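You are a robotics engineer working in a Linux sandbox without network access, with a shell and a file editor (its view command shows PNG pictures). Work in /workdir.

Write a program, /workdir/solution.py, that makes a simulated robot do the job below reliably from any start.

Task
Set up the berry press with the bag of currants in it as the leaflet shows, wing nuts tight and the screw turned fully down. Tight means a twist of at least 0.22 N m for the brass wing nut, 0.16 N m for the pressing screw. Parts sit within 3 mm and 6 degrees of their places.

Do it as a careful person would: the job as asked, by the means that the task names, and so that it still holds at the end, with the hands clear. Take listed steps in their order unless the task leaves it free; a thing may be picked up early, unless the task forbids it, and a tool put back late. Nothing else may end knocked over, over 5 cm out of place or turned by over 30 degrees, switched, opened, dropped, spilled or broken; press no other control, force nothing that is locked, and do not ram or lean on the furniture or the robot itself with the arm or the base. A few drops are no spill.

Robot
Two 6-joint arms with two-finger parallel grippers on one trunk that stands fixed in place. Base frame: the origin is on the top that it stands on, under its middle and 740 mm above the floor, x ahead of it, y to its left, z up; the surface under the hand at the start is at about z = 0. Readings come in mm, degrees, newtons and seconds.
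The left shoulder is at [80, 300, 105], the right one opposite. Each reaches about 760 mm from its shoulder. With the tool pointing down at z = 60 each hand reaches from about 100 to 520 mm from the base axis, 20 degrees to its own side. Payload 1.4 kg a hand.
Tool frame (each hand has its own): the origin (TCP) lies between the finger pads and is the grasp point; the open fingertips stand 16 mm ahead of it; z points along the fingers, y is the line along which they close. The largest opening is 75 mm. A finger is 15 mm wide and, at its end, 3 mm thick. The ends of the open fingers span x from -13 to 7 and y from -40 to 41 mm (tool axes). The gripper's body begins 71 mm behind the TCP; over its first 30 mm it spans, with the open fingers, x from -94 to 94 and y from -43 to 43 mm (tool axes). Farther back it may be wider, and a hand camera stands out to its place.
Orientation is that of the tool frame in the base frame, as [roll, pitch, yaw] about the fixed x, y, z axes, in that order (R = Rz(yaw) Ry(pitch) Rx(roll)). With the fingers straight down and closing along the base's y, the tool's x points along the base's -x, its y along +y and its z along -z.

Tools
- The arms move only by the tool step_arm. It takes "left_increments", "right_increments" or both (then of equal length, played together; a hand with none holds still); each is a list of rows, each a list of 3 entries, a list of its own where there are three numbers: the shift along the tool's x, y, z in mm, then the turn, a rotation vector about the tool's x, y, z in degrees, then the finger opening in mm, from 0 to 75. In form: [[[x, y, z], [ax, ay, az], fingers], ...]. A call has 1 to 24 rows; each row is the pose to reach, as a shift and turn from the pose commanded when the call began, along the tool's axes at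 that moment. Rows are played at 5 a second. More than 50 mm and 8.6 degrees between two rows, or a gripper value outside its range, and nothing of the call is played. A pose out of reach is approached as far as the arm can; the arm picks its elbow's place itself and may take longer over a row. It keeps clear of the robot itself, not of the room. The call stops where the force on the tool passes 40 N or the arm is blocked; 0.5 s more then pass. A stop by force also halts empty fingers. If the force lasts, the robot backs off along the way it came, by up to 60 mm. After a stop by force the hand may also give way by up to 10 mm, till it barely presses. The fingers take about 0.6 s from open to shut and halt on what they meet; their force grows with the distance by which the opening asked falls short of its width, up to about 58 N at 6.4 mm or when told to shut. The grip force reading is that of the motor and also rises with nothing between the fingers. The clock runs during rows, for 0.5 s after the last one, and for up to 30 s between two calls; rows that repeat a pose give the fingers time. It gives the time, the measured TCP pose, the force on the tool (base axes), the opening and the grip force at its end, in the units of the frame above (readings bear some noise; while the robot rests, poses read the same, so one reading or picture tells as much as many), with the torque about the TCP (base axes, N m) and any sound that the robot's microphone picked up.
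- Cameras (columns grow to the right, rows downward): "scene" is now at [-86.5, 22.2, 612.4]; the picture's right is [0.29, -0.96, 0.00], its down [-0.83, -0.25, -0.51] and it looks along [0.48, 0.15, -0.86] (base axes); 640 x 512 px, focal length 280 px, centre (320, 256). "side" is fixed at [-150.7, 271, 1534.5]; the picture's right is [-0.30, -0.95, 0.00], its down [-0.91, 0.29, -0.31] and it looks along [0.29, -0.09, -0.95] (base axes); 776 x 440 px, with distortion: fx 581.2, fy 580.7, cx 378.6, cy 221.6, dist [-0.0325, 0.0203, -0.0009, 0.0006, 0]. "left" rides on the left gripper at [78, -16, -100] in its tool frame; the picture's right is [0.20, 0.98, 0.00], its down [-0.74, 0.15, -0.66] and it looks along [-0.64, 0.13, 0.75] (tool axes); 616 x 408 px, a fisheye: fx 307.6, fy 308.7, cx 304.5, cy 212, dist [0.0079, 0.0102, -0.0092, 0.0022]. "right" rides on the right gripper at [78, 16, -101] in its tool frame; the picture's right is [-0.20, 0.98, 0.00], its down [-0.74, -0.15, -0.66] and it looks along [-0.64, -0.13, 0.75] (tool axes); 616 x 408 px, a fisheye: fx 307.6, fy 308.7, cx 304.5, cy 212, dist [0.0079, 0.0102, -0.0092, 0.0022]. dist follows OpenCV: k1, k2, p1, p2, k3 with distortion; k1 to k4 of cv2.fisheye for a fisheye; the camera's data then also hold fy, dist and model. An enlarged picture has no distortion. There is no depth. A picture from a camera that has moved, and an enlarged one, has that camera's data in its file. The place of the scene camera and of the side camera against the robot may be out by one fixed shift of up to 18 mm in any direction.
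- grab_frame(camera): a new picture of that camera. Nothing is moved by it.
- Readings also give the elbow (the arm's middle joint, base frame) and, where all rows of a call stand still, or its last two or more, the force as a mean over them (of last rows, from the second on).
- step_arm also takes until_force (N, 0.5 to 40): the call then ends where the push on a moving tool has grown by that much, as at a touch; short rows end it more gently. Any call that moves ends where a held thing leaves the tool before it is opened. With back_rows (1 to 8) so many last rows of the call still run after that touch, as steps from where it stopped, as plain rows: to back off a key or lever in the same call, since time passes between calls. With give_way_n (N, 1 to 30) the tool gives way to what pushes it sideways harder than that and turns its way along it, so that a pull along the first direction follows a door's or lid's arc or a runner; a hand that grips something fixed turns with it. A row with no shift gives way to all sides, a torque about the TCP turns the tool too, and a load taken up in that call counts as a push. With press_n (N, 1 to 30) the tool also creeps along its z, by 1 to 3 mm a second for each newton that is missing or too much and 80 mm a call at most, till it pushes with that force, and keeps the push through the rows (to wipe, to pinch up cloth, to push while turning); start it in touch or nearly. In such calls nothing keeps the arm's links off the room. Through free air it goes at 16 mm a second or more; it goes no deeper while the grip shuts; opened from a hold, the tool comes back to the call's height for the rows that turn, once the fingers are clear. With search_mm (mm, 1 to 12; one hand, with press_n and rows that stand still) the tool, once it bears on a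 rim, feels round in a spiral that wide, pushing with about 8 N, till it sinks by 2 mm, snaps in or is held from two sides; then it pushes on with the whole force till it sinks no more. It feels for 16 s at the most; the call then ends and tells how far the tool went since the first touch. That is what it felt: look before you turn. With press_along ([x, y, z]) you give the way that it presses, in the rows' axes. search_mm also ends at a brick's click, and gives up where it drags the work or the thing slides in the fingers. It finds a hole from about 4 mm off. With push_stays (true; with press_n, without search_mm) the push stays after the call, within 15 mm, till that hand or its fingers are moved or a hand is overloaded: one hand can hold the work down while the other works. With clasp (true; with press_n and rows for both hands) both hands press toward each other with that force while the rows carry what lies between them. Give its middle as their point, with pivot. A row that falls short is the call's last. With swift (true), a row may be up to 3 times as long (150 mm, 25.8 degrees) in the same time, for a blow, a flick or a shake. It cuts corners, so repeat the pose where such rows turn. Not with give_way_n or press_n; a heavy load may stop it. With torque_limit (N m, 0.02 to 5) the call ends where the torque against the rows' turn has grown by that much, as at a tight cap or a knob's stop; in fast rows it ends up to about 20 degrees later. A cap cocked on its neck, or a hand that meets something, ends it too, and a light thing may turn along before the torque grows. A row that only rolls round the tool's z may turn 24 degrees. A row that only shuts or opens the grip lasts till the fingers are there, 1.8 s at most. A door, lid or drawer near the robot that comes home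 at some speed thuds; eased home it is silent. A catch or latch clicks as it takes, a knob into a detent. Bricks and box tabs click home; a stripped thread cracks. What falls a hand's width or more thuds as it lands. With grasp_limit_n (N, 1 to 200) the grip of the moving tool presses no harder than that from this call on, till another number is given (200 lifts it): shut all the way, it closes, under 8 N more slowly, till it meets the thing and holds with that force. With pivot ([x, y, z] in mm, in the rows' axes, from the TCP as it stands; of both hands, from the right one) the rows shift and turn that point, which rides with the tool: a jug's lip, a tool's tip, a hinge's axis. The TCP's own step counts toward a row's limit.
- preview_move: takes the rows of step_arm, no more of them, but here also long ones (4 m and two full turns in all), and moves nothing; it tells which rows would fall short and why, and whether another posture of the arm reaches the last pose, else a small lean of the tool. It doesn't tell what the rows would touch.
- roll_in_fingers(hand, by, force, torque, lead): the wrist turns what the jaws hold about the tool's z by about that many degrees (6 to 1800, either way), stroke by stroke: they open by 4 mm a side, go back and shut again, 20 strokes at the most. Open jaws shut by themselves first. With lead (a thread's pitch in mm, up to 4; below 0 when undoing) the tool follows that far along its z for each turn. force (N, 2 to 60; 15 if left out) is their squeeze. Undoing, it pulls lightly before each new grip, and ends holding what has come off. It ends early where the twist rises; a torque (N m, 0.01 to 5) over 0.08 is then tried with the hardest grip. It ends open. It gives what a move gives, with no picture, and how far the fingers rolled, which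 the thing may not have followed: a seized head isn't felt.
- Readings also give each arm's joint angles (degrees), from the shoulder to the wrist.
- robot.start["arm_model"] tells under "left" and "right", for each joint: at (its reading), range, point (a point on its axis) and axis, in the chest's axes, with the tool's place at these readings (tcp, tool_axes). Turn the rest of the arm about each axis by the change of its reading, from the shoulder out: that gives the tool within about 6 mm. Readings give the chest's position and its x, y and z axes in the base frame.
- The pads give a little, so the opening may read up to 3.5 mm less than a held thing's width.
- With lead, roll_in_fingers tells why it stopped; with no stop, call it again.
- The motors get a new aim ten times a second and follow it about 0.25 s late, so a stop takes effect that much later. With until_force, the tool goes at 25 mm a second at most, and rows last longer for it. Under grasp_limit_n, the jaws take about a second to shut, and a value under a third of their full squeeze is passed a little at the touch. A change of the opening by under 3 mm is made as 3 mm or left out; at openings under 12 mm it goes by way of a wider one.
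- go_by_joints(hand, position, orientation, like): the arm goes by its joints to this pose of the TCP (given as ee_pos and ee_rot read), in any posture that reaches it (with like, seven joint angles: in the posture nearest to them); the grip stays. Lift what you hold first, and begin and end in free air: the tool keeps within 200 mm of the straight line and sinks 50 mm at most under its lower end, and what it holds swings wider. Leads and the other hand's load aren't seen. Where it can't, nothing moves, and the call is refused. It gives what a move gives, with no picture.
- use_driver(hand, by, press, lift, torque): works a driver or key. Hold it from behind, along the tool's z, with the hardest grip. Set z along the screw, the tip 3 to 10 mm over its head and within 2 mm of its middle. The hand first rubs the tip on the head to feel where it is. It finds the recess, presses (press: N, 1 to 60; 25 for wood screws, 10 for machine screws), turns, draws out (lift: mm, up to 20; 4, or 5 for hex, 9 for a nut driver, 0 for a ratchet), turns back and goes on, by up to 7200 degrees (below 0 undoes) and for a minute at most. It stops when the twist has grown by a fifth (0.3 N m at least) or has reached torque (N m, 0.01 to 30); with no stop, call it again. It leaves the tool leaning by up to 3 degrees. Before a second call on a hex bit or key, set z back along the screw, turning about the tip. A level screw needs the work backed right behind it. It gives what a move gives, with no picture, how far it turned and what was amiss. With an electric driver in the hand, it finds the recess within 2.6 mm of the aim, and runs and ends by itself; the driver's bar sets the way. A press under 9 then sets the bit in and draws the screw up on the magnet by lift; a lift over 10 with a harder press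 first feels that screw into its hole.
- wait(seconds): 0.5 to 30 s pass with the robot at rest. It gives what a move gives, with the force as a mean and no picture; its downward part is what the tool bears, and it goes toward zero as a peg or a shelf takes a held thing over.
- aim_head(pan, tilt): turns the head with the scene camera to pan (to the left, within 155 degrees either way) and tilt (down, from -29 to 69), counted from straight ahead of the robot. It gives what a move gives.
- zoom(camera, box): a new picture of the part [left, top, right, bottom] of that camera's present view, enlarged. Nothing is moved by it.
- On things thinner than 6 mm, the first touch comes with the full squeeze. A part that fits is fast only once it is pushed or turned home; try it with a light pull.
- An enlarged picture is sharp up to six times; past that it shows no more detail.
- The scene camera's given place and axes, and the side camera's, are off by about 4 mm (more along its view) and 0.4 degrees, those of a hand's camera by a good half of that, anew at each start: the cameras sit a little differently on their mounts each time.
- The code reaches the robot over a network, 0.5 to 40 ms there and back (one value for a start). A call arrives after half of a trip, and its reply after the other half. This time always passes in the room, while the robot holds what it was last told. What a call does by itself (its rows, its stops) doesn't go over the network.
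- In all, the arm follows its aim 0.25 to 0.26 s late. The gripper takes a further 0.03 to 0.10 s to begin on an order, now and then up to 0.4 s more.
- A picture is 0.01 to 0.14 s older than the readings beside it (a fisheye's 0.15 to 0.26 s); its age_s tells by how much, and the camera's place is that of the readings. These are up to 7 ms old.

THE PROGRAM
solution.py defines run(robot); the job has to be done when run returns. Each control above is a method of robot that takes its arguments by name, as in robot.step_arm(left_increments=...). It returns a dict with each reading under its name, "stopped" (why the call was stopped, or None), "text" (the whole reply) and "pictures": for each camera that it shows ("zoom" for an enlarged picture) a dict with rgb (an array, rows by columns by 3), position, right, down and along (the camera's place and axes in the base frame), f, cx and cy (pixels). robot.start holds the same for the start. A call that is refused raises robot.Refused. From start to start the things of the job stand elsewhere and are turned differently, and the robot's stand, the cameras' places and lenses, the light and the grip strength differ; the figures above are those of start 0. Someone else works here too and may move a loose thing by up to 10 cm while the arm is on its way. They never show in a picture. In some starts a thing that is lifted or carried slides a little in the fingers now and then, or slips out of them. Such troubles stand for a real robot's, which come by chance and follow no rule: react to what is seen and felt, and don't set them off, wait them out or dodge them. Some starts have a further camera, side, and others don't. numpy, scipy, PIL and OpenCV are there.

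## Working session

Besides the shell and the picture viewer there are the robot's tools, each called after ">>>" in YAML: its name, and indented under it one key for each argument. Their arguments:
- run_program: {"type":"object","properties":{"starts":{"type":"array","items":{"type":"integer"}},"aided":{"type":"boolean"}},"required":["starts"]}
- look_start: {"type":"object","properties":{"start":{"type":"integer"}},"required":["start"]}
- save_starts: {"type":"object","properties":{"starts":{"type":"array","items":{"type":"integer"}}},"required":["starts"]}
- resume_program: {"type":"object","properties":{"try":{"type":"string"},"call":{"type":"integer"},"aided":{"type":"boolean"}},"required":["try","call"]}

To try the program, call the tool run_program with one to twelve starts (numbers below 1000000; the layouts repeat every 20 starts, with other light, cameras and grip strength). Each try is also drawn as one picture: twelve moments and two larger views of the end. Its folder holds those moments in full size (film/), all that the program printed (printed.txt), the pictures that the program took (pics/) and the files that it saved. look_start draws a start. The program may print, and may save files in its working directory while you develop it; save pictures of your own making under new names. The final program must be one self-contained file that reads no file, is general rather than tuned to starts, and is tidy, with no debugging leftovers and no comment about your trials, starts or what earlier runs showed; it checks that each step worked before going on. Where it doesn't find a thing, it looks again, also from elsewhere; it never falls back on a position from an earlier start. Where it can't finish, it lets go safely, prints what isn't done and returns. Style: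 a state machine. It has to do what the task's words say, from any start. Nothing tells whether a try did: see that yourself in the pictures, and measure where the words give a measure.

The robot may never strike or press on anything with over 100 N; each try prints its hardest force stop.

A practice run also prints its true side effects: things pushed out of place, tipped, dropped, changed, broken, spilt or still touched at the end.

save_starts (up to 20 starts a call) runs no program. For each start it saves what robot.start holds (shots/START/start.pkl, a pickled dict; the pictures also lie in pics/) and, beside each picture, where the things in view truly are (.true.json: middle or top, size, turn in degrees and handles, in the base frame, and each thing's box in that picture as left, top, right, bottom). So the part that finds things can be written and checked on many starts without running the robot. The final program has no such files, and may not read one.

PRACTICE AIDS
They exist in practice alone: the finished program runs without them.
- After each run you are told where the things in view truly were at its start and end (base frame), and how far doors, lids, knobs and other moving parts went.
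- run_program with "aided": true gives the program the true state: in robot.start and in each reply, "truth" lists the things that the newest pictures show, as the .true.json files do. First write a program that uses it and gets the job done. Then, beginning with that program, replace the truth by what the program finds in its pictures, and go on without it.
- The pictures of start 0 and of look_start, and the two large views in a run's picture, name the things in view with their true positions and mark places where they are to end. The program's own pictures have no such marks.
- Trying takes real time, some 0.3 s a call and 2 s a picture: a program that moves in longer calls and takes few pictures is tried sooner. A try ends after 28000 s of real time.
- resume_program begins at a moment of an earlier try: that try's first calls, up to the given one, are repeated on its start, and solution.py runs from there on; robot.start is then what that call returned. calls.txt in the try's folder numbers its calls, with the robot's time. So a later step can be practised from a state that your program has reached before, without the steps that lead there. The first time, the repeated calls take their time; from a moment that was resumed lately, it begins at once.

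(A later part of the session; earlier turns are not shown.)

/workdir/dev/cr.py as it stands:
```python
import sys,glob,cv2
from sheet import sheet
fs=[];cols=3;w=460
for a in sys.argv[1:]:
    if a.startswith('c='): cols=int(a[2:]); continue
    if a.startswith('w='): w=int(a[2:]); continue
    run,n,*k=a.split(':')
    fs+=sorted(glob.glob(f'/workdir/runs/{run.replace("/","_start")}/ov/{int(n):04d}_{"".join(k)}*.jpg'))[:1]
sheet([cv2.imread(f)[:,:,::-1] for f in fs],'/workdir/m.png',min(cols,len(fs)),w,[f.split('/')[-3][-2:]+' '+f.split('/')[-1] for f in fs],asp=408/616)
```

```bash
cd /workdir/dev; cat src/e_planner.py
```

```text
# ---------------------------------------------------------------------------------- planning

WIDE_OPEN = 75
TRAVEL_CLEARANCE = 12
TALLEST_PART = 92
LEANS = (-24, -12, 0, 8, 16, 24, 32, 40, 48, 56)
STEEP_LEANS = (-56, -44, -32, -16, 0, 16, 32, 44, 56)


class Trouble(Exception):
    """Something did not go as it should."""


def park_joints(hand):
    return np.array([125 * SIDE[hand], 20, 75, 45, 0, 0.0])


@dataclass(frozen=True, eq=False)
class Grasp:
    """A way to hold a thing. The frame lies in the thing where the pads meet it, with y the closing line.

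    In a rough grasp the thing may turn as the fingers shut: it only serves to move it into the open.
    """
    frame: np.ndarray
    lean: float
    width: float
    opening: float
    cost: float = 0
    round: bool = False
    rise: float = 1
    rough: bool = False

    @cached_property
    def tool(self):
        """The tool's pose in the thing's axes. However it leans, the fingertips end in the frame's xy plane."""
        angle = np.radians(self.lean)
        lowest = 2.5 * np.cos(angle) + (10 * np.sin(angle) if angle > 0 else -7 * np.sin(angle))
        return self.frame @ shift(z=lowest) @ turn(Y, -self.lean) @ DOWN @ shift(1, 0, 2.5 - FINGERTIP)


@cache
def grasps_of(kind):
    """The grasps of a kind of thing in which the open fingers are clear of it, but for those that its symmetry adds."""
    surface = cKDTree(KINDS[kind].shape.cloud(2))

    def clear(grasp):
        balls = arm_balls("left", round(grasp.opening))[6]
        return (surface.query(apply(grasp.tool, balls[:, :3]))[0] > balls[:, 3] + 1).all()

    return list(filter(clear, possible_grasps(kind)))


def possible_grasps(kind):
    def family(frame, width, spare, cost=0, leans=LEANS, **more):
        return [Grasp(frame, lean, width, min(width + 2 * spare, WIDE_OPEN), cost + (lean / 32) ** 2, **more)
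                for lean in leans]

    across, both_ways = turn(Z, 90), turn(Z, [90, -90])
    beside = across @ turn(Y, -90) @ shift(z=-4)
    if kind == "grid":
        grasps = family(shift(z=4) @ across, 10.6, 7)
        for way in both_ways:
            grasps += family(shift(23, 0, 7) @ way, 56.7, 7, 0.6) + family(shift(37.5, 0, 7) @ way, 27.7, 7, 0.8)
        return grasps
    if kind == "half":
        grasps = []
        for stave, way in itertools.product(np.arange(-3.5, 4), both_ways):
            wall, last = turn(Z, STAVE * stave) @ shift(56.2), abs(stave) > 3
            top, cost = shift(z=81 if last else 79.5) @ wall @ way, 0.15 * stave ** 2 + 2 * last
            grasps += family(top, 6.4, 8, cost) + family(top, 6.4, 8, cost + 3, (-56, -44, 66) if abs(stave) > 2 else ())
            if abs(stave) > 2:
                grasps += family(shift(z=10.5) @ turn(X, 180) @ wall @ way, 6.4, 8, 1, (*STEEP_LEANS, 66))
            if last:
                below_lugs = shift(z=16 + 5 * np.sign(stave)) @ wall @ turn(X, -90 * np.sign(stave))
                grasps += family(below_lugs @ way, 6.4, 8, 2, (0, -16), rise=0)
        for (side, height), way, angle in itertools.product(((-1, 28.4), (-1, 64.4), (1, 38.6)), turn(X, [90, -90]), range(0, 360, 24)):
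            lug = shift(0, side * LUG_SPACING, height) @ way @ turn(Y, angle)
            grasps += family(lug @ shift(z=-5), 9.1, 7, 4, (0,), rise=0)
        return grasps
    if kind == "pin":
        grasps = family(shift(z=70), 14.8, 7, round=True)
        for way, (height, width, cost) in itertools.product(turn(Z, [0, 180]), ((74, 14.8, 1), (35, 7, 3))):
            grasps += family(shift(z=height) @ beside @ way, width, 7, cost, STEEP_LEANS, round=True, rise=0)
        return grasps
    if kind == "bag":
        return (family(shift(z=58), 17, 10, round=True)
                + family(shift(z=66) @ beside, 17, 10, 3, (0, -16, -32), round=True, rise=0))
    if kind == "disc":
        return family(shift(z=11), 37, 8, round=True)
    if kind == "yoke":
        return [grasp for skew in (-28, -14, 0, 14, 28) for grasp in
                family(shift(z=3) @ turn(Z, 90 + skew), 33.8, 9, (skew / 28) ** 2, round=True)]
    if kind == "nut":
        grasps = [grasp for skew in (-24, 0, 24) for grasp in
                  family(shift(z=2) @ turn(Z, skew), 21, 9, (skew / 24) ** 2, round=True)]
        for roll, way in itertools.product(NUT_ROLLS, both_ways):
            on_side = shift(z=11.5) @ turn(Z, -roll) @ turn(X, -90) @ shift(z=-9.5) @ way
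            grasps += family(on_side, 42 * np.cos(np.radians(roll)), 7, 2, STEEP_LEANS, round=True, rise=0)
        for rest, way in itertools.product(turn(X, [90, 130]), turn(Z, [*range(-60, 61, 30), *range(120, 241, 30)])):
            frame = inv(KINDS["nut"].lying(rest)) @ way @ shift(z=2.5)
            points = apply(inv(frame), KINDS["nut"].shape.cloud(2))
            span = points[abs(points[:, 0]) < 11, 1]
            frame = frame @ shift(y=(span.min() + span.max()) / 2)
            grasps += family(frame, np.ptp(span), 6, 6, (-16, 8, 32), rough=True)
        return grasps + family(shift(z=6) @ across, 43, 7, 1.5)
    grasps = (family(shift(z=71), 23.8, 8, round=True)
              + family(shift(z=43) @ beside @ turn(Z, 180), 13.4, 8, 0.5, (40, 32, 24, 16, 0, -12), round=True, rise=0))
    for along, way in itertools.product((28, -28), turn(Z, [0, 180])):
        grasps += family(shift(along, -5, BAR_HEIGHT) @ turn(X, -90) @ way, 11.8, 8, 2, (0, 16, 32), round=True)
    return grasps


def symmetries(kind):
    return turn(Z, np.arange(0, 360, kind.period or 15))


class Room:
    """What one arm has to keep clear of: the things, the mast, the table, itself and the other arm, parked."""
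    FAR = 25

    def __init__(self, belief, hand, without=(), above_all=False):
        self.belief, self.hand = belief, hand
        self.floor = TALLEST_PART if belief.missing and above_all else -2
        clouds = [MAST.cloud(8), TRUNK.cloud(8)]
        for name in belief.places:
            if name not in without and belief.places[name].parent not in SIDE:
                shape = kind_of(name).shape
                clouds.append(apply(belief.pose(name), shape.cloud(3 if shape.radius < 170 else 8)))
        other = other_hand(hand)
        centres, radii = balls_at(other, WIDE_OPEN, belief.frames(other, park_joints(other)))
        around = ball(1, HERE)[0][::4]
        clouds.append((centres[:, None] + radii[:, None, None] * around)[radii > 9].reshape(-1, 3))
        self.tree = cKDTree(np.vstack(clouds), balanced_tree=False, compact_nodes=False)

    def clearance(self, joints, gap, load=None):
        """The room that is left at each row of joints, beyond a margin that grows from fingertip to elbow."""
        frames = self.belief.frames(self.hand, joints)
        centres, radii = balls_at(self.hand, gap, frames)
        radii = radii + np.minimum(0.25 * radii, 6)
        if load is not None:
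            centres = np.concatenate([centres, apply(frames[-1], load)], 1)
            radii = np.r_[radii, np.full(len(load), 3)]
        room = centres[..., 2] - radii - self.floor
        room[:, :10] = self.FAR
        for group in (radii < 8, (radii >= 8) & (radii < 30), radii >= 30):
            distance = self.tree.query(centres[:, group], distance_upper_bound=radii[group].max() + self.FAR)[0]
            room[:, group] = np.minimum(room[:, group], distance - radii[group])
        column, wrist = slice(0, 8), slice(17, None, 2)
        own = norm(centres[:, column, None] - centres[:, None, wrist]) - radii[column, None] - radii[wrist]
        own[:, :3] -= 12
        return np.minimum(np.minimum(room[:, 3:].min(1, initial=self.FAR), own.min((1, 2))), self.FAR)

    def along(self, legs, count, gap, load):
        """The least clearance on each leg, a pair of postures, tested so many times."""
        joints = np.linspace(legs[:, 0], legs[:, 1], count + 1, axis=1)[:, 1:]
        return self.clearance(joints.reshape(-1, 6), gap, load).reshape(len(legs), -1).min(1)

    def escape(self, joints, gap, load):
        """Waypoints that lead up out of a tight place, and the clearance at the last."""
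        random = np.random.default_rng(0)
        path, room = [joints], self.clearance(joints[None], gap, load)[0]
        while room < 1.5 * TRAVEL_CLEARANCE and len(path) < 9:
            tool = self.belief.frames(self.hand, path[-1])[-1]
            middle = shift(*(tool[:3, 3] if load is None else apply(tool, load).mean(0)))
            steps = random.normal(size=(90, 6)) * (8, 8, 5, 5, 5, 5) * random.uniform(0, 1, (90, 1)) + (0, 0, 22, 0, 0, 0)
            ends = self.belief.joints_for(self.hand, middle @ twist(steps) @ inv(middle) @ tool)
            ends = ends[joint_room(ends) > min(joint_room(path[-1]), 4)]
            if not len(ends):
                break
            rooms = self.clearance(ends, gap, load)
            best = np.argsort(-rooms - 0.4 * np.minimum(joint_room(ends), 20) + 0.15 * norm(ends - path[-1]))[:20]
            legs = np.stack([np.tile(path[-1], (len(best), 1)), ends[best]], 1)
            best = best[self.along(legs, 6, gap, load) > min(room - 0.7, 5)]
            if not len(best):
                break
            path.append(ends[best[0]])
            room = rooms[best[0]]
        return path, room

    def cross(self, start, end, gap, load, needed, count, spread):
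        """Waypoints of a short way, low with a load, through a net of so many postures near the straight one. Else None."""
        @cache
        def clear(a, b):
            return self.along(nodes[None, [a, b]], int(norm(nodes[a] - nodes[b]) / 1.2) + 1, gap, load)[0] >= needed

        random = np.random.default_rng(0)
        detours = random.normal((0, -18, 0, -8, 0, 0), (9, 12, 16, 18, 7, 9), (count, 6)) * random.uniform(0, spread, (count, 1))
        nodes = start + random.uniform(-0.2, 1.2, (count, 1)).clip(0, 1) * (end - start) + detours
        nodes = np.clip(nodes, LOWEST + (8, 50, 35, 4, 8, 3), HIGHEST - 3)
        nodes = np.vstack([start, end, nodes[self.clearance(nodes, gap, load) > needed + 3]])
        tips = links(HERE, nodes)[-1][:, :3, 3]
        lengths = norm(nodes[:, None] - nodes) + 0.15 * norm(tips[:, None] - tips)
        near = lengths.argsort(1).argsort(1) < np.where(np.arange(len(nodes)) < 2, 40, 14)[:, None]
        near[0, 1] = True
        costs = (near | near.T) * (5 + lengths * (1 + (load is not None) * (tips[:, None, 2] + tips[:, 2]).clip(0) / 400))
        for _ in range(200):
            onward, path = dijkstra(costs, indices=1, return_predecessors=True)[1], [0]
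            while onward[path[-1]] >= 0:
                path.append(onward[path[-1]])
            blocked = [leg for leg in itertools.pairwise(path) if not clear(*leg)]
            if not blocked:
                break
            for a, b in blocked:
                costs[a, b] = costs[b, a] = 0
        if blocked or len(path) == 1:
            return None
        kept = [0]
        while kept[-1] != 1:
            kept.append(next(node for node in path[::-1] if clear(kept[-1], node)))
        return list(nodes[kept[1:]])

    def route(self, goal, gap, load=None):
        """A way from where the arm is to the goal, as waypoints that lead out, across and in. Else None."""
        out, first = self.escape(self.belief.joints[self.hand], gap, load)
        back, last = self.escape(goal, gap, load)
        for count, spread, wanted in ((0, 0, TRAVEL_CLEARANCE), (250, 1.5, TRAVEL_CLEARANCE), (1000, 3, TRAVEL_CLEARANCE), (1200, 3, 5)):
            if across := self.cross(out[-1], back[-1], gap, load, min(first - 1, last - 1, wanted), count, spread):
                return out[1:], across, back[-2::-1]
        return None


def joint_cost(joints):
    """How awkward a run of postures is; infinite where one is out of reach."""
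    room = joint_room(joints).min(-1)
    backward = np.maximum(abs(joints[..., 0]) - 90, 0)
    strain = np.nan_to_num((backward / 15) ** 2 + (joints[..., 4] / 70) ** 2 + (joints[..., 5] / 140) ** 2).mean(-1)
    return np.where(room > 1, strain + np.maximum(1 - room / 13, 0) ** 2 * 3.5, np.inf)


def back_off(tool, distance, rise=1):
    """The tool drawn back along its fingers, and as much upward as the rise says."""
    way = np.multiply.outer(rise, (0, 0, 1)) - tool[..., :3, 2]
    return shift(*np.moveaxis(way / norm(way)[..., None] * distance, -1, 0)) @ tool


HOVER, REGRASP = 40, 2.5
SIGHT = np.array([-0.57, 0, 0.82])


def stances(belief, hand, tracks, grasps, room=None, slack=0):
    """The cost of holding a thing along each track, a run of its poses ending at rest, with each grasp."""
    costs = np.full((len(tracks), len(grasps)), np.inf)
    for column, grasp in enumerate(grasps):
        rests, balls = tracks[:, -1] @ grasp.tool, arm_balls(hand, round(grasp.opening))[6]
        rows = np.flatnonzero(rests[:, 2, 2] < -0.15)
        rows = rows[(rests[rows, 2, :3] @ balls[:, :3].T - balls[:, 3]).min(1) + rests[rows, 2, 3] > -2]
        if not len(rows):
            continue
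        hovers = [back_off(rests[rows, None], distance, grasp.rise) for distance in (HOVER / 2, HOVER)]
        joints = belief.joints_for(hand, np.concatenate([tracks[rows] @ grasp.tool, *hovers], 1))
        strain = joint_cost(joints)
        best = np.argsort(strain)[:min(np.isfinite(strain).sum(), 10)]
        if room is None:
            costs[rows, column] = strain
        elif len(best):
            clearance = np.minimum(*(room.clearance(part.reshape(-1, 6), gap).reshape(len(best), -1).min(1) for part, gap
                                     in ((joints[best, :-3], grasp.width), (joints[best, -3:], grasp.opening))))
            crowding = np.where(clearance > 0, 3 / (1 + abs(clearance)), 3 - clearance)
            costs[rows[best], column] = np.where(clearance > -slack, strain[best] + crowding, np.inf)
    return costs


@dataclass
class Move:
    """One carrying of a thing: the turn that names its pose for the grasp, and the pose in which it ends."""
    hand: str
    grasp: Grasp
    symmetry: np.ndarray
    seat: np.ndarray
    lift: float
    cost: float
    final: bool = True


def raised(poses, heights):
    """Tracks that come straight down on to each of the poses."""
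    return shift(z=heights) @ poses[:, None]


def unfitness(name, grasp):
    """How ill a grasp serves to fit a part: the bag can hide the basket, and a nut has to be seen from above."""
    if grasp.rough:
        return np.inf
    if name.startswith("nut") and not grasp.rise:
        slant = np.degrees(np.arccos(-grasp.tool[2, :3] @ SIGHT))
        return (slant / 30) ** 2 if slant < 72 else np.inf
    return 3 * (name == "bag" and grasp.lean > 32)


def plan_move(belief, name, tracks, in_place, banned, slack):
    """The best next move of a thing toward one of the tracks: straight there, or to a place to regrasp it.

    With slack, the hand may come so much nearer to other things in picking it up.
    """
    kind, grasps = kind_of(name), grasps_of(name.split()[0])
    lift = 0 if in_place else 45 if belief.places[name].parent == "holder" else 25
    own = np.array([grasp.cost for grasp in grasps])
    turns = symmetries(kind)
    rooms = {hand: Room(belief, hand, [name]) for hand in SIDE}
    if in_place:
        turns = inv(belief.pose(name)) @ shift(*belief.pose(name)[:3, 3] - tracks[0, -1, :3, 3]) @ tracks[:, -1]
        turns = symmetries(kind)[[abs(wrap(yaw_of(symmetries(kind)) - yaw)).argmin() for yaw in yaw_of(turns)]]
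    starts = raised(belief.pose(name) @ turns, [lift, 0])
    picks = {hand: stances(belief, hand, starts, grasps, rooms[hand], slack) + own for hand in SIDE}
    for hand, grasp in banned:
        unlikeness = norm(untwist(inv(grasp.tool) @ [other.tool for other in grasps]))
        picks[hand] += (grasp in grasps) * 1.5 * np.exp(-(unlikeness / 25) ** 2)

    def best(hand, tracks, places):
        totals = picks[hand].min(0) + places.min(0)
        column = totals.argmin()
        row = picks[hand][:, column].argmin()
        return Move(hand, grasps[column], turns[row], tracks[row if in_place else places[:, column].argmin(), -1],
                    lift, totals[column])

    unfit = np.array([unfitness(name, grasp) for grasp in grasps])
    places = {hand: stances(belief, hand, tracks, grasps, rooms[hand]) + unfit for hand in SIDE}
    choice = min((best(hand, tracks, places[hand]) for hand in SIDE), key=lambda move: move.cost)
    goals = {hand: places[hand].min(0) for hand in SIDE}
    for rest in () if in_place else kind.rests:
        if choice.cost < (5.5 if rest is kind.rests[0] else 12):
            break
        stops = np.array([raised(spot @ turns, [25, 0]) for spot in free_spots(belief, name, rest)]).reshape(-1, len(turns), 2, 4, 4)
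        rough = {hand: stances(belief, hand, stops.reshape(-1, 2, 4, 4), grasps).reshape(-1, len(turns), len(grasps)).min(1)
                 for hand in SIDE}
        first = np.min([rough[hand] + picks[hand].min(0) for hand in SIDE], (0, 2))
        second = np.min([rough[hand] + own + goals[hand] for hand in SIDE], (0, 2))
        for stop in stops[np.argsort(first + second)[:min(np.isfinite(first + second).sum(), 8)]]:
            there = {hand: stances(belief, hand, stop, grasps, rooms[hand]) for hand in SIDE}
            move = min((best(hand, stop, there[hand]) for hand in SIDE), key=lambda move: move.cost)
            onward = min((there[hand].min(0) + own + goals[hand]).min() for hand in SIDE)
            move.cost, move.final = REGRASP + 0.5 * move.cost + onward, False
            choice = min(choice, move, key=lambda move: move.cost)
        goals = {hand: np.minimum(goals[hand], (rough[hand] + second[:, None]).min(0, initial=np.inf) + REGRASP) for hand in SIDE}
    return choice if np.isfinite(choice.cost) else None


def plan_rest(belief, name, hand, grasp):
    """A move that sets the held thing down on the table, if need be just as it hangs in the fingers. Else None."""
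    hanging = Grasp(HERE, 16, 0, 0).tool @ inv(grasp.tool)
    for rest in (*kind_of(name).rests, shift(*-hanging[:3, 3]) @ hanging):
        spots = (free_spots(belief, name, rest)[:, None] @ symmetries(kind_of(name))).reshape(-1, 4, 4)
        costs = stances(belief, hand, raised(spots, [25, 0]), [grasp], Room(belief, hand))[:, 0]
        if np.isfinite(costs).any():
            return Move(hand, grasp, HERE, spots[costs.argmin()], 25, costs.min(), False)
    return None


def free_spots(belief, name, rest):
    """Poses in which a thing could be set down, turned so, on a clear part of the table."""
    kind, press = kind_of(name), belief.pose("press")
    others = [apply(belief.pose(other), kind_of(other).shape.cloud(8))[:, :2] for other in belief.places if other != name]
    spots = np.array(list(itertools.product(range(120, 500, 50), range(-550, 551, 50))))
    spots = spots[abs(spots[:, 1] - press[1, 3]) < 500]
    clear = cKDTree(np.vstack(others + [MAST.cloud(8)[:, :2]])).query(spots)[0] > kind.shape.radius + 22
    spots = spots[clear][np.argsort(norm(spots[clear] - (250, 0)))[:24]]
    yaws = turn(Z, np.arange(0, 360 if tilt_of(rest) else kind.period or 1, 30))
    return (shift(*spots.T)[:, None] @ yaws @ kind.lying(rest)).reshape(-1, 4, 4)


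def plan_shove(belief, name, attempt):
    """A hand, and the poses of its tool, with which the shut fingers push a thing toward more room. Else None."""
    pose, spots = belief.pose(name), free_spots(belief, name, HERE)[:, :3, 3]
    loose = [part for part in PARTS if part in belief.places and belief.places[part].parent == "table"]
    others, fixed = Surroundings(belief, name), Surroundings(belief, name, loose)
    points = apply(pose, kind_of(name).shape.cloud(4))
    middle, tracks, costs, random = points.mean(0), [], [], np.random.default_rng(attempt)
    for way, length in itertools.product(turn(Z, np.arange(0, 360, 15))[:, :3, :3], (45, 75, 110)):
        slid = shift(*np.outer(way[:, 0], np.linspace(15, length, 6))) @ pose
        if fixed.near(slid, 5).any():
            continue
        crowding = 60 * others.near(slid, 8).mean() + 8 * others.near(slid, 25).mean() + random.uniform(0, 2)
        crowding += sum(others.near(slid[-1], distance).any() for distance in (8, 25, 45))
        local = (points - middle) @ way
        along = local[abs(local[:, 1]) < 8, 0].min() - 18 + np.array([0, 0, 0, 0.5, 1]) * (length + 12)
        for height in (points[:, 2].min() + 5, max(middle[2] - 5, 5)):
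            tracks.append((*middle[:2], height) + np.outer(along, way[:, 0]) + np.outer((45, 22, 0, 0, 0), (0, 0, 1)))
            costs.append(norm((spots - middle - length * way[:, 0])[:, :2]).min(initial=300) / 25 + crowding + height / 60)
    if not tracks:
        return None
    leans = (turn(Z, np.arange(0, 360, 30))[:, None] @ [Grasp(HERE, lean, 0, 0).tool for lean in (-20, 8, 30, 50)]).reshape(-1, 1, 4, 4)
    tools, options = (shift(*np.moveaxis(tracks, -1, 0))[:, None] @ leans).reshape(-1, 5, 4, 4), []
    for hand in SIDE:
        joints = belief.joints_for(hand, tools)
        totals = joint_cost(joints) + np.repeat(costs, len(leans))
        whole, firm = Room(belief, hand), Room(belief, hand, loose)
        for rows in np.array_split(np.argsort(totals)[:np.isfinite(totals).sum()], 24):
            for room, leg, count in ((whole, [2, 2], 1), (whole, [2, 0], 3), (firm, [2, 3], 6), (firm, [3, 4], 4)):
                rows = rows[room.along(joints[rows][:, leg], count, 0, None) > 1] if len(rows) else rows
            if len(rows):
                options.append((totals[rows[0]], hand, tools[rows[0]]))
                break
    return min(options, key=lambda option: option[0])[1:] if options else None


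def viewpoint(belief, hand, point, distance, wrist):
    """Joints, near to these two wrist angles, from which a hand's camera looks down at a point. Else None."""
    bearing, lean, roll, far = np.array(list(itertools.product(
        range(0, 360, 15), range(0, 71, 10), range(-120, 121, 20), (distance, 1.25 * distance)))).T
    aims = camera_mount(hand) + np.outer(far, (-0.41, 0, 0.91))
    tools = shift(*point) @ turn(Z, bearing) @ turn(Y, -lean) @ DOWN @ turn(Z, roll) @ shift(*-aims.T)
    slant = np.degrees(np.arccos((apply(tools, [camera_mount(hand)])[:, 0, 2] - point[2]) / far))
    joints = belief.joints_for(hand, tools)
    costs = norm(joints[:, 4:] - wrist) + 0.2 * norm(joints - belief.joints[hand]) + slant + far / 2
    fit = (joint_room(joints) > 6) & (slant < 45)
    joints = joints[fit][np.argsort(costs[fit])[:400]]
    if not len(joints):
        return None
    return next(iter(joints[Room(belief, hand, above_all=True).clearance(joints, WIDE_OPEN) >= Room.FAR]), None)


NUT_OPENING, ENTRY_HEIGHT = 54, 32
STIR_RADIUS, BAR_LEAD = 40, 20
MOST_STROKES, MOST_STIRS = 45, 70


@dataclass
class Turning:
    """How a hand goes round a thread: its tool's pose at bearing zero, and the torques met while it ran freely.

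    With a radius the tool keeps its orientation and circles; without, it swings from the first bearing to the last.
    It comes and goes best near the bearing of entry.
    """
    hand: str
    tool: np.ndarray
    radius: float = 0
    first: float = 0
    last: float = 0
    entry: float = 0
    drags: list = field(default_factory=list)

    @property
    def drag(self):
        return np.clip(np.median(self.drags or [0.1]), 0.03, 0.2)

    def tools(self, centre, bearings):
        if self.radius:
            return centre @ turn(Z, bearings) @ shift(self.radius) @ turn(Z, -bearings) @ self.tool
        return centre @ turn(Z, bearings) @ self.tool

    def bearing(self, part, tool):
        frame = tool @ inv(self.tool)
        if self.radius:
            return np.degrees(np.arctan2(*(frame[:2, 3] - part[:2, 3])[::-1]))
        return self.last + wrap(yaw_of(frame) - self.last)


def heading(hand, pose):
    return np.degrees(np.arctan2(*(pose[:2, 3] - shoulder(hand)[:2, 3])[::-1]))


def plan_strokes(belief, name, travel):
    """The hand and lean that swing farthest round a nut, all the way down."""
    centres = shift(*belief.pose(name)[:3, 3]) @ shift(z=[0, -travel])[:, None]
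    options = []
    for hand in SIDE:
        room = Room(belief, hand, [name])
        bearings = heading(hand, centres[0, 0]) + np.arange(80, -81, -4)
        for lean in (24, 32, 40):
            turning = Turning(hand, Grasp(shift(z=4.5), lean, 0, 0).tool)
            joints = belief.joints_for(hand, turning.tools(centres, bearings))
            free = (joint_room(joints) > 2.5).all(0)
            if free.any():
                free[free] = (room.clearance(joints[:, free].reshape(-1, 6), NUT_OPENING).reshape(2, -1) > 0).all(0)
            for start, end in np.flatnonzero(np.diff(np.r_[0, free, 0])).reshape(-1, 2):
                options.append((min(4 * (end - start), 124) - lean / 2, start, end, bearings, turning))
    score, start, end, bearings, turning = max(options, key=lambda option: option[0], default=[0] * 5)
    if score < 60:
        raise Trouble("no hand can swing round the nut")
    turning.first, turning.last = bearings[start], bearings[end - 1]
    above = belief.joints_for(turning.hand, turning.tools(centres[0] @ shift(z=ENTRY_HEIGHT), bearings[start:end]))
    turning.entry = bearings[start + joint_room(above).argmax()]
    return turning


def plan_stirring(belief, name, travel):
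    """The hand and orientation with which the fingertips best go round with the screw's bar, all the way down."""
    centres = shift(*belief.pose(name)[:3, 3]) @ shift(z=[ENTRY_HEIGHT, -travel])[:, None]
    options = []
    for hand in SIDE:
        room = Room(belief, hand, [name])
        for aside, lean in itertools.product((0, -25, 25), (32, 40, 48)):
            forward = heading(hand, centres[0, 0]) + aside
            tool = turn(Z, forward) @ shift(5, 0, BAR_HEIGHT - 14) @ Grasp(HERE, lean, 0, 0).tool
            turning = Turning(hand, tool, STIR_RADIUS, entry=forward + 90)
            joints = belief.joints_for(hand, turning.tools(centres, np.arange(0, 360, 30))).reshape(-1, 6)
            cost = joint_cost(joints) + (lean / 40) ** 2 + norm(centres[0, 0, :2, 3] - shoulder(hand)[:2, 3]) / 300
            if np.isfinite(cost) and room.clearance(joints, 0).min() > 3:
                options.append((cost, turning))
    if not options:
        raise Trouble("no hand can go round with the screw")
    return min(options, key=lambda option: option[0])[1]
```

```bash
cd /workdir/dev; cat src/h_places.py; cat t35.py; python3 cr.py 039/62:125:half2 039/62:129:half2 039/62:140:half2 039/62:149:half2 c=2 w=616
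```

```text
# ---------------------------------------------------------------------------------- the leaflet

GRID_SEAT, HALF_SEAT = RECESS_FLOOR + 0.2, TRAY_FLOOR + 1
PIN_SEAT = HALF_SEAT + TOP_LUG - PIN_SHAFT
BAG_SEAT = GRID_SEAT + GRID_HEIGHT
DISC_SEAT = BAG_SEAT + 53
NUT_START, NUT_SEAT, NUT_PITCH = 168.6, POST_SHOULDER + YOKE_EYE, 1.75
SCREW_START, SCREW_SEAT, SCREW_PITCH = 156.3, DISC_SEAT + 27.5, 6


@dataclass(frozen=True)
class Stop:
    """A point on a part's way, given from its seat. It is steered there to a tolerance, or with none, pushed there.

    A push ends at so much force, and aims beyond the stop where the part has to bear firmly on its seat.
    """
    up: float
    tolerance: float = 0
    aside: float = 0
    guided: bool = True
    hop: float = 0
    speed: float = 25
    force: float = 14
    beyond: float = 0

    @property
    def offset(self):
        return shift(0, self.aside, self.up)


@dataclass(frozen=True, eq=False)
class Step:
    """A step of the leaflet: where a part is put, in the press's axes, and the way by which it comes there.

    At guided stops the part lines up with those of the guiding steps, in the given shares of their twist.
    A threaded part is then turned down by its travel.
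    """
    title: str
    seat: np.ndarray
    way: tuple
    guides: tuple = ()
    shares: tuple = (1, 1, 0, 0, 0, 1)
    travel: float = 0

    @property
    def kind(self):
        return self.title.split()[-1]

    @property
    def seats(self):
        """The seat in each of the turns that it allows."""
        return self.seat @ (turn(Z, np.arange(0, 360, 15)) if self.travel else symmetries(KINDS[self.kind]))


BASKET = ("left half", "right half")
PIN_WAY = (Stop(80), Stop(66, 0.8, hop=6), *(Stop(up, speed=10, force=8) for up in (57, 47, 32, 21, 11)),
           Stop(4, 1.2, guided=False))
NUT_WAY = (Stop(23), Stop(11.5, 0.9, hop=6), Stop(1))
STEPS = (
    Step("grid", shift(z=GRID_SEAT), (Stop(36), Stop(9.5, 1, hop=6), Stop(0.5))),
    Step("left half", shift(z=HALF_SEAT) @ turn(Z, 90), (Stop(32, 0, 7), Stop(13, 2.5, 3), Stop(0.8, 1)),
         ("grid",), (0.6, 0, 0, 0, 0, 0)),
    Step("right half", shift(z=HALF_SEAT) @ turn(Z, -90),
         (Stop(74, 0, -14), Stop(62, 2, -19.5), Stop(30, 2.5, -19.5), Stop(3, 2.5, -19), Stop(0.5, 1.3, -18),
          Stop(0.5, 1.1, -0.3)), ("left half",), (0.8, 0.5, 1, 0, 0, 0.6)),
    Step("front pin", shift(-LUG_SPACING, 0, PIN_SEAT), PIN_WAY, BASKET),
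    Step("back pin", shift(LUG_SPACING, 0, PIN_SEAT), PIN_WAY, BASKET),
    Step("bag", shift(z=BAG_SEAT), (Stop(100), Stop(86, 2.5), Stop(40), Stop(8), Stop(2, 0.8))),
    Step("disc", shift(z=DISC_SEAT), (Stop(48), Stop(32, 0.9, hop=6), Stop(22), Stop(1, guided=False)), BASKET),
    Step("yoke", shift(z=POST_SHOULDER), (Stop(48), Stop(36, 0.8, hop=6), Stop(25), Stop(0.5))),
    Step("left nut", shift(0, POST_SPACING, NUT_START), NUT_WAY, travel=NUT_START - NUT_SEAT),
    Step("right nut", shift(0, -POST_SPACING, NUT_START), NUT_WAY, travel=NUT_START - NUT_SEAT),
    Step("screw", shift(z=SCREW_START), (Stop(22), Stop(10, 1.2, hop=6), Stop(0, beyond=2.5)), ("yoke",),
         travel=SCREW_START - SCREW_SEAT),
)
from t5 import *
import sys
def chain(j,name):
    b=j.belief; txt=''; j.take_hand=lambda h:None; j.troubles.clear(); b.joints={h:park_joints(h) for h in SIDE}
    for it in range(5):
        try: j.plan()
        except Trouble: txt+='NONE'; break
        m=j.move; h=m.hand; txt+=f"{h[0]}{m.grasp.lean}w{m.grasp.width:.0f}({m.cost:.0f})"
        if Room(b,h).route(b.joints_for(h,j.grasping(HOVER)),m.grasp.opening) is None: txt+='[NOPICK]'
        b.joints[h]=b.joints_for(h,shift(z=m.lift)@j.grasping())
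        r=Room(b,h,[j.name]).route(b.joints_for(h,j.target(j.way[0])@m.grasp.tool),m.grasp.width,apply(inv(m.grasp.tool),kind_of(name).shape.cloud(7)))
        txt+='[NOWAY]' if r is None else f"^{max(b.frames(h,q)[-1][2,3] for p in r for q in p):.0f}"
        b.joints[h]=park_joints(h)
        if m.final: break
        b.put(j.name,'table',m.seat,np.zeros(6)); txt+=f'>{tilt_of(m.seat):.0f}>'
    return txt
if __name__=='__main__':
  for a in sys.argv[1:]:
    run,n,name=a.split(':'); j=state(run.replace('/','_start'),int(n)); t0=time.time()
    if name=='grid' and j.belief.pose(name)[2,2]<0: p=j.belief.places[name]; p.remainder=p.remainder@shift(z=16)@turn(X,180)
    print(a,chain(j,name),round(time.time()-t0))
```

View /workdir/m.png

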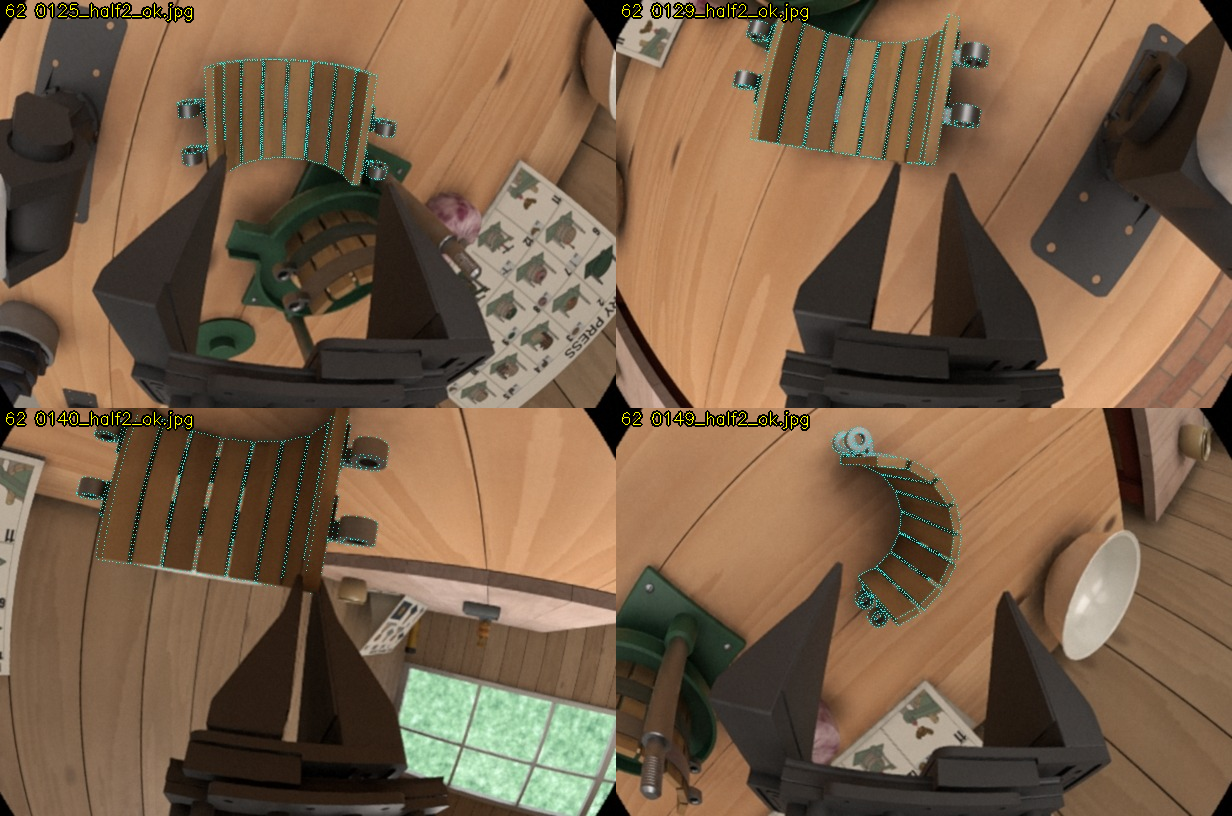

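```bash
cd /workdir/dev; grep -n "FORCED\|Trouble\|== \(plan\|shove\|set_aside\)\|FINAL" ../runs/039_start59/log.txt | cut -c1-150 | head -60
```

```text
54:[52 79] == plan | grid None  wall 118
89:[75 111] == plan | left half grid  wall 165
127:[97 138] == plan | right half half 1  wall 212
188:[129 172] == plan | front pin half 2  wall 277
206:[142 197]   > FORCED DROP @ 297.3 -234.6 212.3 gap 0.0
207:[142 197] !! Trouble the right arm was stopped: forced: held thing left
234:[152 214] == plan | front pin pin 1  wall 326
360:[205 268] == plan | back pin pin 2  wall 440
384:[223 292] == plan | back pin pin 1  wall 474
478:[266 349] == plan | bag pin 1  wall 565
526:[294 377] == plan | disc bag  wall 610
543:[307 400] !! Trouble the right arm was stopped: stopped in row 4 (right hand): the held thing left the tool; the commanded pose is now the measure
560:[315 414] == plan | disc disc  wall 648
614:[339 439] == plan | yoke disc  wall 697
627:[350 455]   > FORCED DROP @ 380.0 -91.1 223.5 gap 0.0
628:[350 455] !! Trouble the right arm was stopped: forced: held thing left
809:[448 696] !! Trouble the yoke is not to be seen
813:[450 698] == plan | yoke yoke  wall 979
869:[478 767] == plan | yoke yoke  wall 1052
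892:[495 788] == plan | yoke yoke  wall 1085
938:[522 816] == plan | left nut yoke  wall 1135
939:[522 816] == plan | left nut yoke  wall 1136
940:[522 816] == plan | left nut yoke  wall 1136
956:[536 846]   > FORCED DROP @ 324.0 -30.4 232.6 gap 0.0
957:[536 846] !! Trouble the left arm was stopped: forced: held thing left
1013:[566 921] == plan | left nut nut 1  wall 1240
1049:[586 947] == plan | left nut nut 2  wall 1276
1051:[586 947] == plan | right nut nut 2  wall 1276
1063:[595 958] !! Trouble the fingers shut to 22 mm, not on the nut
1084:[608 984] == plan | right nut nut 1  wall 1316
1120:[628 1006] == plan | right nut nut 1  wall 1350
1179:[652 1026] == plan | right nut pin 2  wall 1398
1218:[668 1041] == plan | right nut pin 2  wall 1424
1220:[668 1041] == plan | screw nut 1  wall 1424
1235:[681 1056]   > FORCED DROP @ 390.6 -70.3 218.9 gap 0.0
1236:[681 1056] !! Trouble the right arm was stopped: forced: held thing left
1272:[702 1101] == plan | screw screw  wall 1493
1295:[719 1124] == plan | screw screw  wall 1521
1331:[737 1144] == plan | screw screw  wall 1549
1333:[737 1144] == plan | END screw  wall 1549
1337:[739 1153] FINAL {'grid': '0.4 -0.2 29.6 -0.4 0.0 -179.7', 'left half': '-0.7 3.2 36.0 0.1 -0.1 93.5', 'right half': '0.0 3.1 36.0 0.3 -0.0 -87.3
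```

```bash
cd /workdir/dev; sed -n '330,384p;440,478p' ../runs/039_start59/log.txt | grep -v "  > " | cut -c1-60,100-200 | sed 's/inn.*|/|/' | cut -c1-140; sed -n '1120,1218p' ../runs/039_start59/log.txt | grep "==\|pin\|half"| grep -v "  > " | sed 's/inn.*|/|/' | cut -c1-140 | head -50
```

```text
[193 258]     see r pin 2 OK q0.61 v0.35 | press -69.8 -1.5 56.8 -0.7 -0.1 45.1
[195 259]     see r press OK q0.69 v0.59 | at 349.9 -50.1 0.0
[195 259]     see r half 1 OK q0.65 v0.28 | press 0.2 0.5 36.0 0.1 -0.0 90.4
[195 259]     see r half 2 OK q0.62 v0.88 | press 1.3 0.9 35.8 0.2 -0.0 -89.9
[195 259]     see r pin 2 OK q0.60 v0.32 | press -69.7 -1.5 56.7 -0.8 -0.3 45.3
[197 260]     see r press OK q0.69 v0.59 | at 349.9 -50.1 0.0
[197 260]     see r half 1 OK q0.62 v0.28 | press 0.3 0.4 36.0 0.1 -0.0 90.4
[197 260]     see r half 2 OK q0.60 v0.88 | press 1.3 0.7 35.8 0.2 -0.0 -89.9
[197 260]     see r pin 2 OK q0.60 v0.34 | press -69.5 -1.5 56.8 -0.6 -0.3 45.3
[199 262]     see r press OK q0.67 v0.59 | at 349.9 -50.1 0.0
[199 262]     see r half 1 OK q0.63 v0.28 | press 0.2 0.4 36.0 0.1 -0.0 90.5
[199 262]     see r half 2 OK q0.60 v0.87 | press 1.3 0.8 35.8 0.3 0.0 -89.9
[199 262]     see r pin 2 OK q0.56 v0.34 | press -70.1 -1.3 56.8 -0.3 -0.3 45.1
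[199 262] == release | front pin pin 2  wall 431
[201 265] == check | front pin pin 2  wall 434
[202 265]     see r press OK q0.68 v0.62 | at 349.9 -50.1 0.0
[202 265]     see r half 1 OK q0.62 v0.52 | press 0.3 0.4 36.0 0.1 -0.0 90.5
[202 265]     see r half 2 OK q0.61 v0.89 | press 1.1 0.8 35.8 0.3 0.0 -89.7
[202 265]     see r pin 2 OK q0.58 v0.62 | press -72.8 1.8 52.5 1.9 0.3 45.5
[205 268]     see r press OK q0.64 v0.36 | at 349.9 -50.1 0.0
[205 268]     see r half 1 OK q0.65 v0.66 | press 0.1 0.3 36.0 0.1 -0.0 90.3
[205 268]     see r half 2 OK q0.61 v0.91 | press 0.6 0.9 35.8 0.3 -0.0 -89.6
[205 268]     see r pin 2 OK q0.62 v0.69 | press -73.6 1.3 53.0 1.9 0.3 45.1
[205 268] == plan | back pin pin 2  wall 440
[205 268] == approach | back pin pin 1 right lean 16 w7 cost
[207 273]     see r pin 1 OK q0.57 v0.98 | at 308.6 -293.9 0.2
[207 273] == grasp | back pin pin 1  wall 447
[209 274]     see r pin 1 OK q0.59 v1.01 | at 308.5 -294.4 0.5
[211 276]     see r pin 1 OK q0.52 v0.99 | at 308.5 -294.4 0.5
[214 279]     see r pin 1 OK q0.72 v0.63 | at 307.8 -293.2 25.9
[214 279] == carry | back pin pin 1  wall 455
[217 286]     see r pin 1 OK q0.68 v0.63 | at 294.4 186.2 29.3
[217 286] == set_down | back pin pin 1  wall 466
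[219 288]     see r pin 1 OK q0.50 v0.59 | at 292.7 184.3 5.7
[219 288] == release | back pin pin 1  wall 469
[223 292]     see r pin 1 OK q0.64 v1.04 | at 292.7 183.5 2.7
[223 292] == plan | back pin pin 1  wall 474
[252 335]     see l half 2 OK q0.66 v0.49 | press 0.1 1.1 35.9 0.2 0.0 -89.5
[252 335]     see l pin 1 OK q0.75 v0.57 | press 72.5 0.1 84.2 -0.2 0.0 -74.4
[254 337]     see l press OK q0.85 v0.10 | at 349.9 -50.1 0.0
[254 337]     see l half 1 OK q0.69 v0.25 | press 0.0 0.4 36.1 0.1 -0.1 90.9
[254 337]     see l half 2 OK q0.61 v0.46 | press 0.1 1.5 35.9 0.2 0.0 -89.4
[254 337]     see l pin 1 OK q0.73 v0.55 | press 72.2 0.9 74.1 0.0 0.2 -74.4
[256 340]     see l press OK q0.83 v0.12 | at 349.9 -50.1 0.0
[256 340]     see l half 1 OK q0.66 v0.32 | press 0.2 0.7 36.0 0.1 -0.1 90.9
[256 340]     see l half 2 OK q0.64 v0.39 | press 0.2 1.9 35.9 0.2 0.0 -89.5
[256 340]     see l pin 1 OK q0.66 v0.45 | press 72.3 1.2 64.6 -0.1 0.1 -74.6
[258 341]     see l press OK q0.83 v0.12 | at 349.9 -50.1 0.0
[258 341]     see l half 1 OK q0.65 v0.35 | press 0.1 0.6 36.0 0.1 -0.1 90.9
[258 341]     see l half 2 OK q0.64 v0.36 | press 0.3 2.1 35.9 0.2 0.0 -89.8
[258 341]     see l pin 1 OK q0.68 v0.41 | press 72.4 0.1 60.5 -0.2 -0.0 -74.6
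[260 342]     see l press OK q0.84 v0.13 | at 349.9 -50.1 0.0
[260 342]     see l half 1 OK q0.66 v0.34 | press 0.3 0.7 36.0 0.1 -0.1 90.9
[260 342]     see l half 2 OK q0.67 v0.33 | press 0.4 2.1 35.9 0.2 0.0 -89.7
[260 342]     see l pin 1 OK q0.65 v0.37 | press 72.1 1.2 57.1 0.2 0.4 -74.8
[260 342] == release | back pin pin 1  wall 557
[262 345] == check | back pin pin 1  wall 560
[263 345]     see l press OK q0.71 v0.09 | at 349.9 -50.1 0.0
[263 345]     see l half 1 OK q0.66 v0.20 | press 0.4 1.8 36.0 0.1 -0.0 90.9
[263 345]     see l half 2 OK q0.66 v0.43 | press 0.5 2.7 35.9 0.2 0.0 -89.7
[263 345]     see l pin 2 OK q0.70 v0.21 | press -73.4 1.7 52.2 1.7 0.4 44.9
[263 345]     see l pin 1 OK q0.73 v0.49 | press 72.3 1.4 52.1 -0.6 0.1 -74.9
[266 349]     see l press OK q0.63 v0.37 | at 349.9 -50.1 0.0
[266 349]     see l half 1 OK q0.59 v0.92 | press 0.4 0.8 36.0 0.1 -0.0 91.1
[266 349]     see l half 2 OK q0.56 v0.65 | press 0.3 1.7 35.9 0.2 0.0 -89.3
[266 349]     see l pin 2 OK q0.65 v0.63 | press -73.4 0.9 52.4 1.6 0.5 45.0
[266 349]     see l pin 1 OK q0.86 v0.45 | press 72.0 1.7 52.4 -0.6 0.1 -74.9
[266 349] == plan | bag pin 1  wall 565
[628 1006] == plan | right nut nut 1  wall 1350
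[628 1006] == approach | front pin pin 2 right lean 24 w14.8 cost 2.0 final True wall 1350
[630 1008]     see r pin 2 OK q0.56 v0.64 | press -72.2 -2.7 52.4 1.6 0.6 29.8
[630 1008] == grasp | front pin pin 2  wall 1352
[632 1009]     see r pin 2 OK q0.67 v0.63 | press -71.8 -3.3 52.5 1.3 0.5 30.0
[634 1011]     see r pin 2 OK q0.68 v0.64 | press -71.5 -3.6 52.5 1.1 0.5 29.9
[636 1012]     see r half 1 OK q0.61 v0.30 | press 0.5 2.2 36.0 0.1 -0.1 95.4
[636 1012]     see r half 2 OK q0.57 v0.65 | press 0.8 1.6 36.0 0.2 -0.0 -84.6
[636 1012]     see r pin 2 OK q0.72 v0.34 | press -70.5 -4.6 52.9 0.6 0.1 30.0
[636 1012] == fit | front pin pin 2  wall 1361
[638 1014]     see r half 1 OK q0.62 v0.30 | press 0.7 2.4 36.0 0.1 -0.1 95.5
[638 1014]     see r half 2 OK q0.57 v0.66 | press 1.0 1.7 36.0 0.2 -0.0 -84.8
[638 1014]     see r pin 2 OK q0.63 v0.37 | press -69.9 -5.1 52.8 -1.0 0.0 30.2
[640 1015]     see r half 1 OK q0.60 v0.29 | press 0.7 2.5 36.0 0.1 -0.1 95.3
[640 1015]     see r half 2 OK q0.56 v0.65 | press 1.0 1.9 36.0 0.2 -0.0 -85.1
[640 1015]     see r pin 2 OK q0.70 v0.34 | press -70.3 -4.2 52.9 -1.0 -0.2 30.0
[642 1016]     see r half 1 OK q0.58 v0.31 | press 0.2 3.3 36.0 0.1 -0.1 94.3
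[642 1016]     see r half 2 OK q0.54 v0.66 | press 0.5 2.6 36.0 0.2 -0.0 -86.4
[642 1016]     see r pin 2 OK q0.69 v0.37 | press -71.2 -1.2 53.1 -0.5 0.0 30.0
[644 1018]     see r half 1 OK q0.61 v0.31 | press 0.0 3.4 36.0 0.1 -0.1 93.9
[644 1018]     see r half 2 OK q0.55 v0.67 | press 0.5 2.5 36.0 0.2 -0.0 -87.1
[644 1018]     see r pin 2 OK q0.69 v0.38 | press -71.3 -1.2 53.0 -0.7 0.1 29.9
[646 1019]     see r half 1 OK q0.61 v0.30 | press -0.2 3.3 36.0 0.1 -0.1 93.7
[646 1019]     see r half 2 OK q0.56 v0.66 | press 0.6 2.5 36.0 0.2 -0.0 -87.4
[646 1019]     see r pin 2 OK q0.69 v0.35 | press -71.4 -0.8 52.9 -0.4 -0.1 29.9
[646 1019] == release | front pin pin 2  wall 1390
[648 1022] == check | front pin pin 2  wall 1392
[649 1022]     see r half 1 OK q0.53 v0.44 | press -0.3 3.4 36.0 0.1 -0.1 93.9
[649 1022]     see r half 2 OK q0.56 v0.63 | press 0.6 2.9 36.0 0.2 -0.0 -87.4
[649 1022]     see r pin 1 NO  | on press -1.1 6.3 1.1 -0.5 0.2 -0.1 | press 70.6 6.3 53.9 -0.5 -0.2 -75.1
[649 1022]     see r pin 2 OK q0.67 v0.60 | press -71.2 0.8 51.7 0.6 0.2 30.2
[652 1026]     see r half 1 OK q0.58 v0.27 | press -0.9 3.2 36.0 0.1 -0.1 93.5
[652 1026]     see r half 2 OK q0.60 v0.69 | press 0.2 3.2 36.0 0.3 -0.0 -87.3
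[652 1026]     see r pin 1 OK q0.77 v0.44 | press 70.9 6.0 54.0 -0.6 -0.3 -75.1
[652 1026]     see r pin 2 OK q0.66 v0.64 | press -70.2 -0.3 48.9 -2.1 -0.6 30.1
[652 1026] == plan | right nut pin 2  wall 1398
[652 1026] == approach | front pin pin 2 right lean 24 w14.8 cost 1.8 final True wall 1398
[654 1028]     see r pin 2 OK q0.66 v0.66 | press -71.2 -1.7 53.1 -0.9 -1.1 14.0
[654 1028] == grasp | front pin pin 2  wall 1401
[656 1030]     see r pin 2 OK q0.63 v0.67 | press -71.3 -1.5 53.1 -0.7 -1.0 14.1
[658 1031]     see r pin 2 OK q0.65 v0.66 | press -71.3 -1.3 53.2 -0.6 -1.0 14.2
[660 1033]     see r half 1 OK q0.62 v0.46 | press -0.5 3.1 36.0 0.1 -0.1 93.6
[660 1033]     see r half 2 OK q0.58 v0.48 | press 0.5 2.9 36.0 0.3 -0.0 -87.4
[660 1033]     see r pin 2 OK q0.63 v0.38 | press -70.6 -1.1 52.9 -0.3 -0.9 14.1
[660 1033] == fit | front pin pin 2  wall 1408
[662 1034]     see r half 1 OK q0.61 v0.46 | press -0.5 3.2 36.0 0.1 -0.1 93.6
[662 1034]     see r half 2 OK q0.57 v0.50 | press 0.6 2.8 36.0 0.2 -0.0 -87.5
[662 1034]     see r pin 2 OK q0.58 v0.37 | press -71.5 -0.1 53.6 0.2 0.2 14.9
[662 1034] == release | front pin pin 2  wall 1413
[664 1037] == check | front pin pin 2  wall 1418
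```

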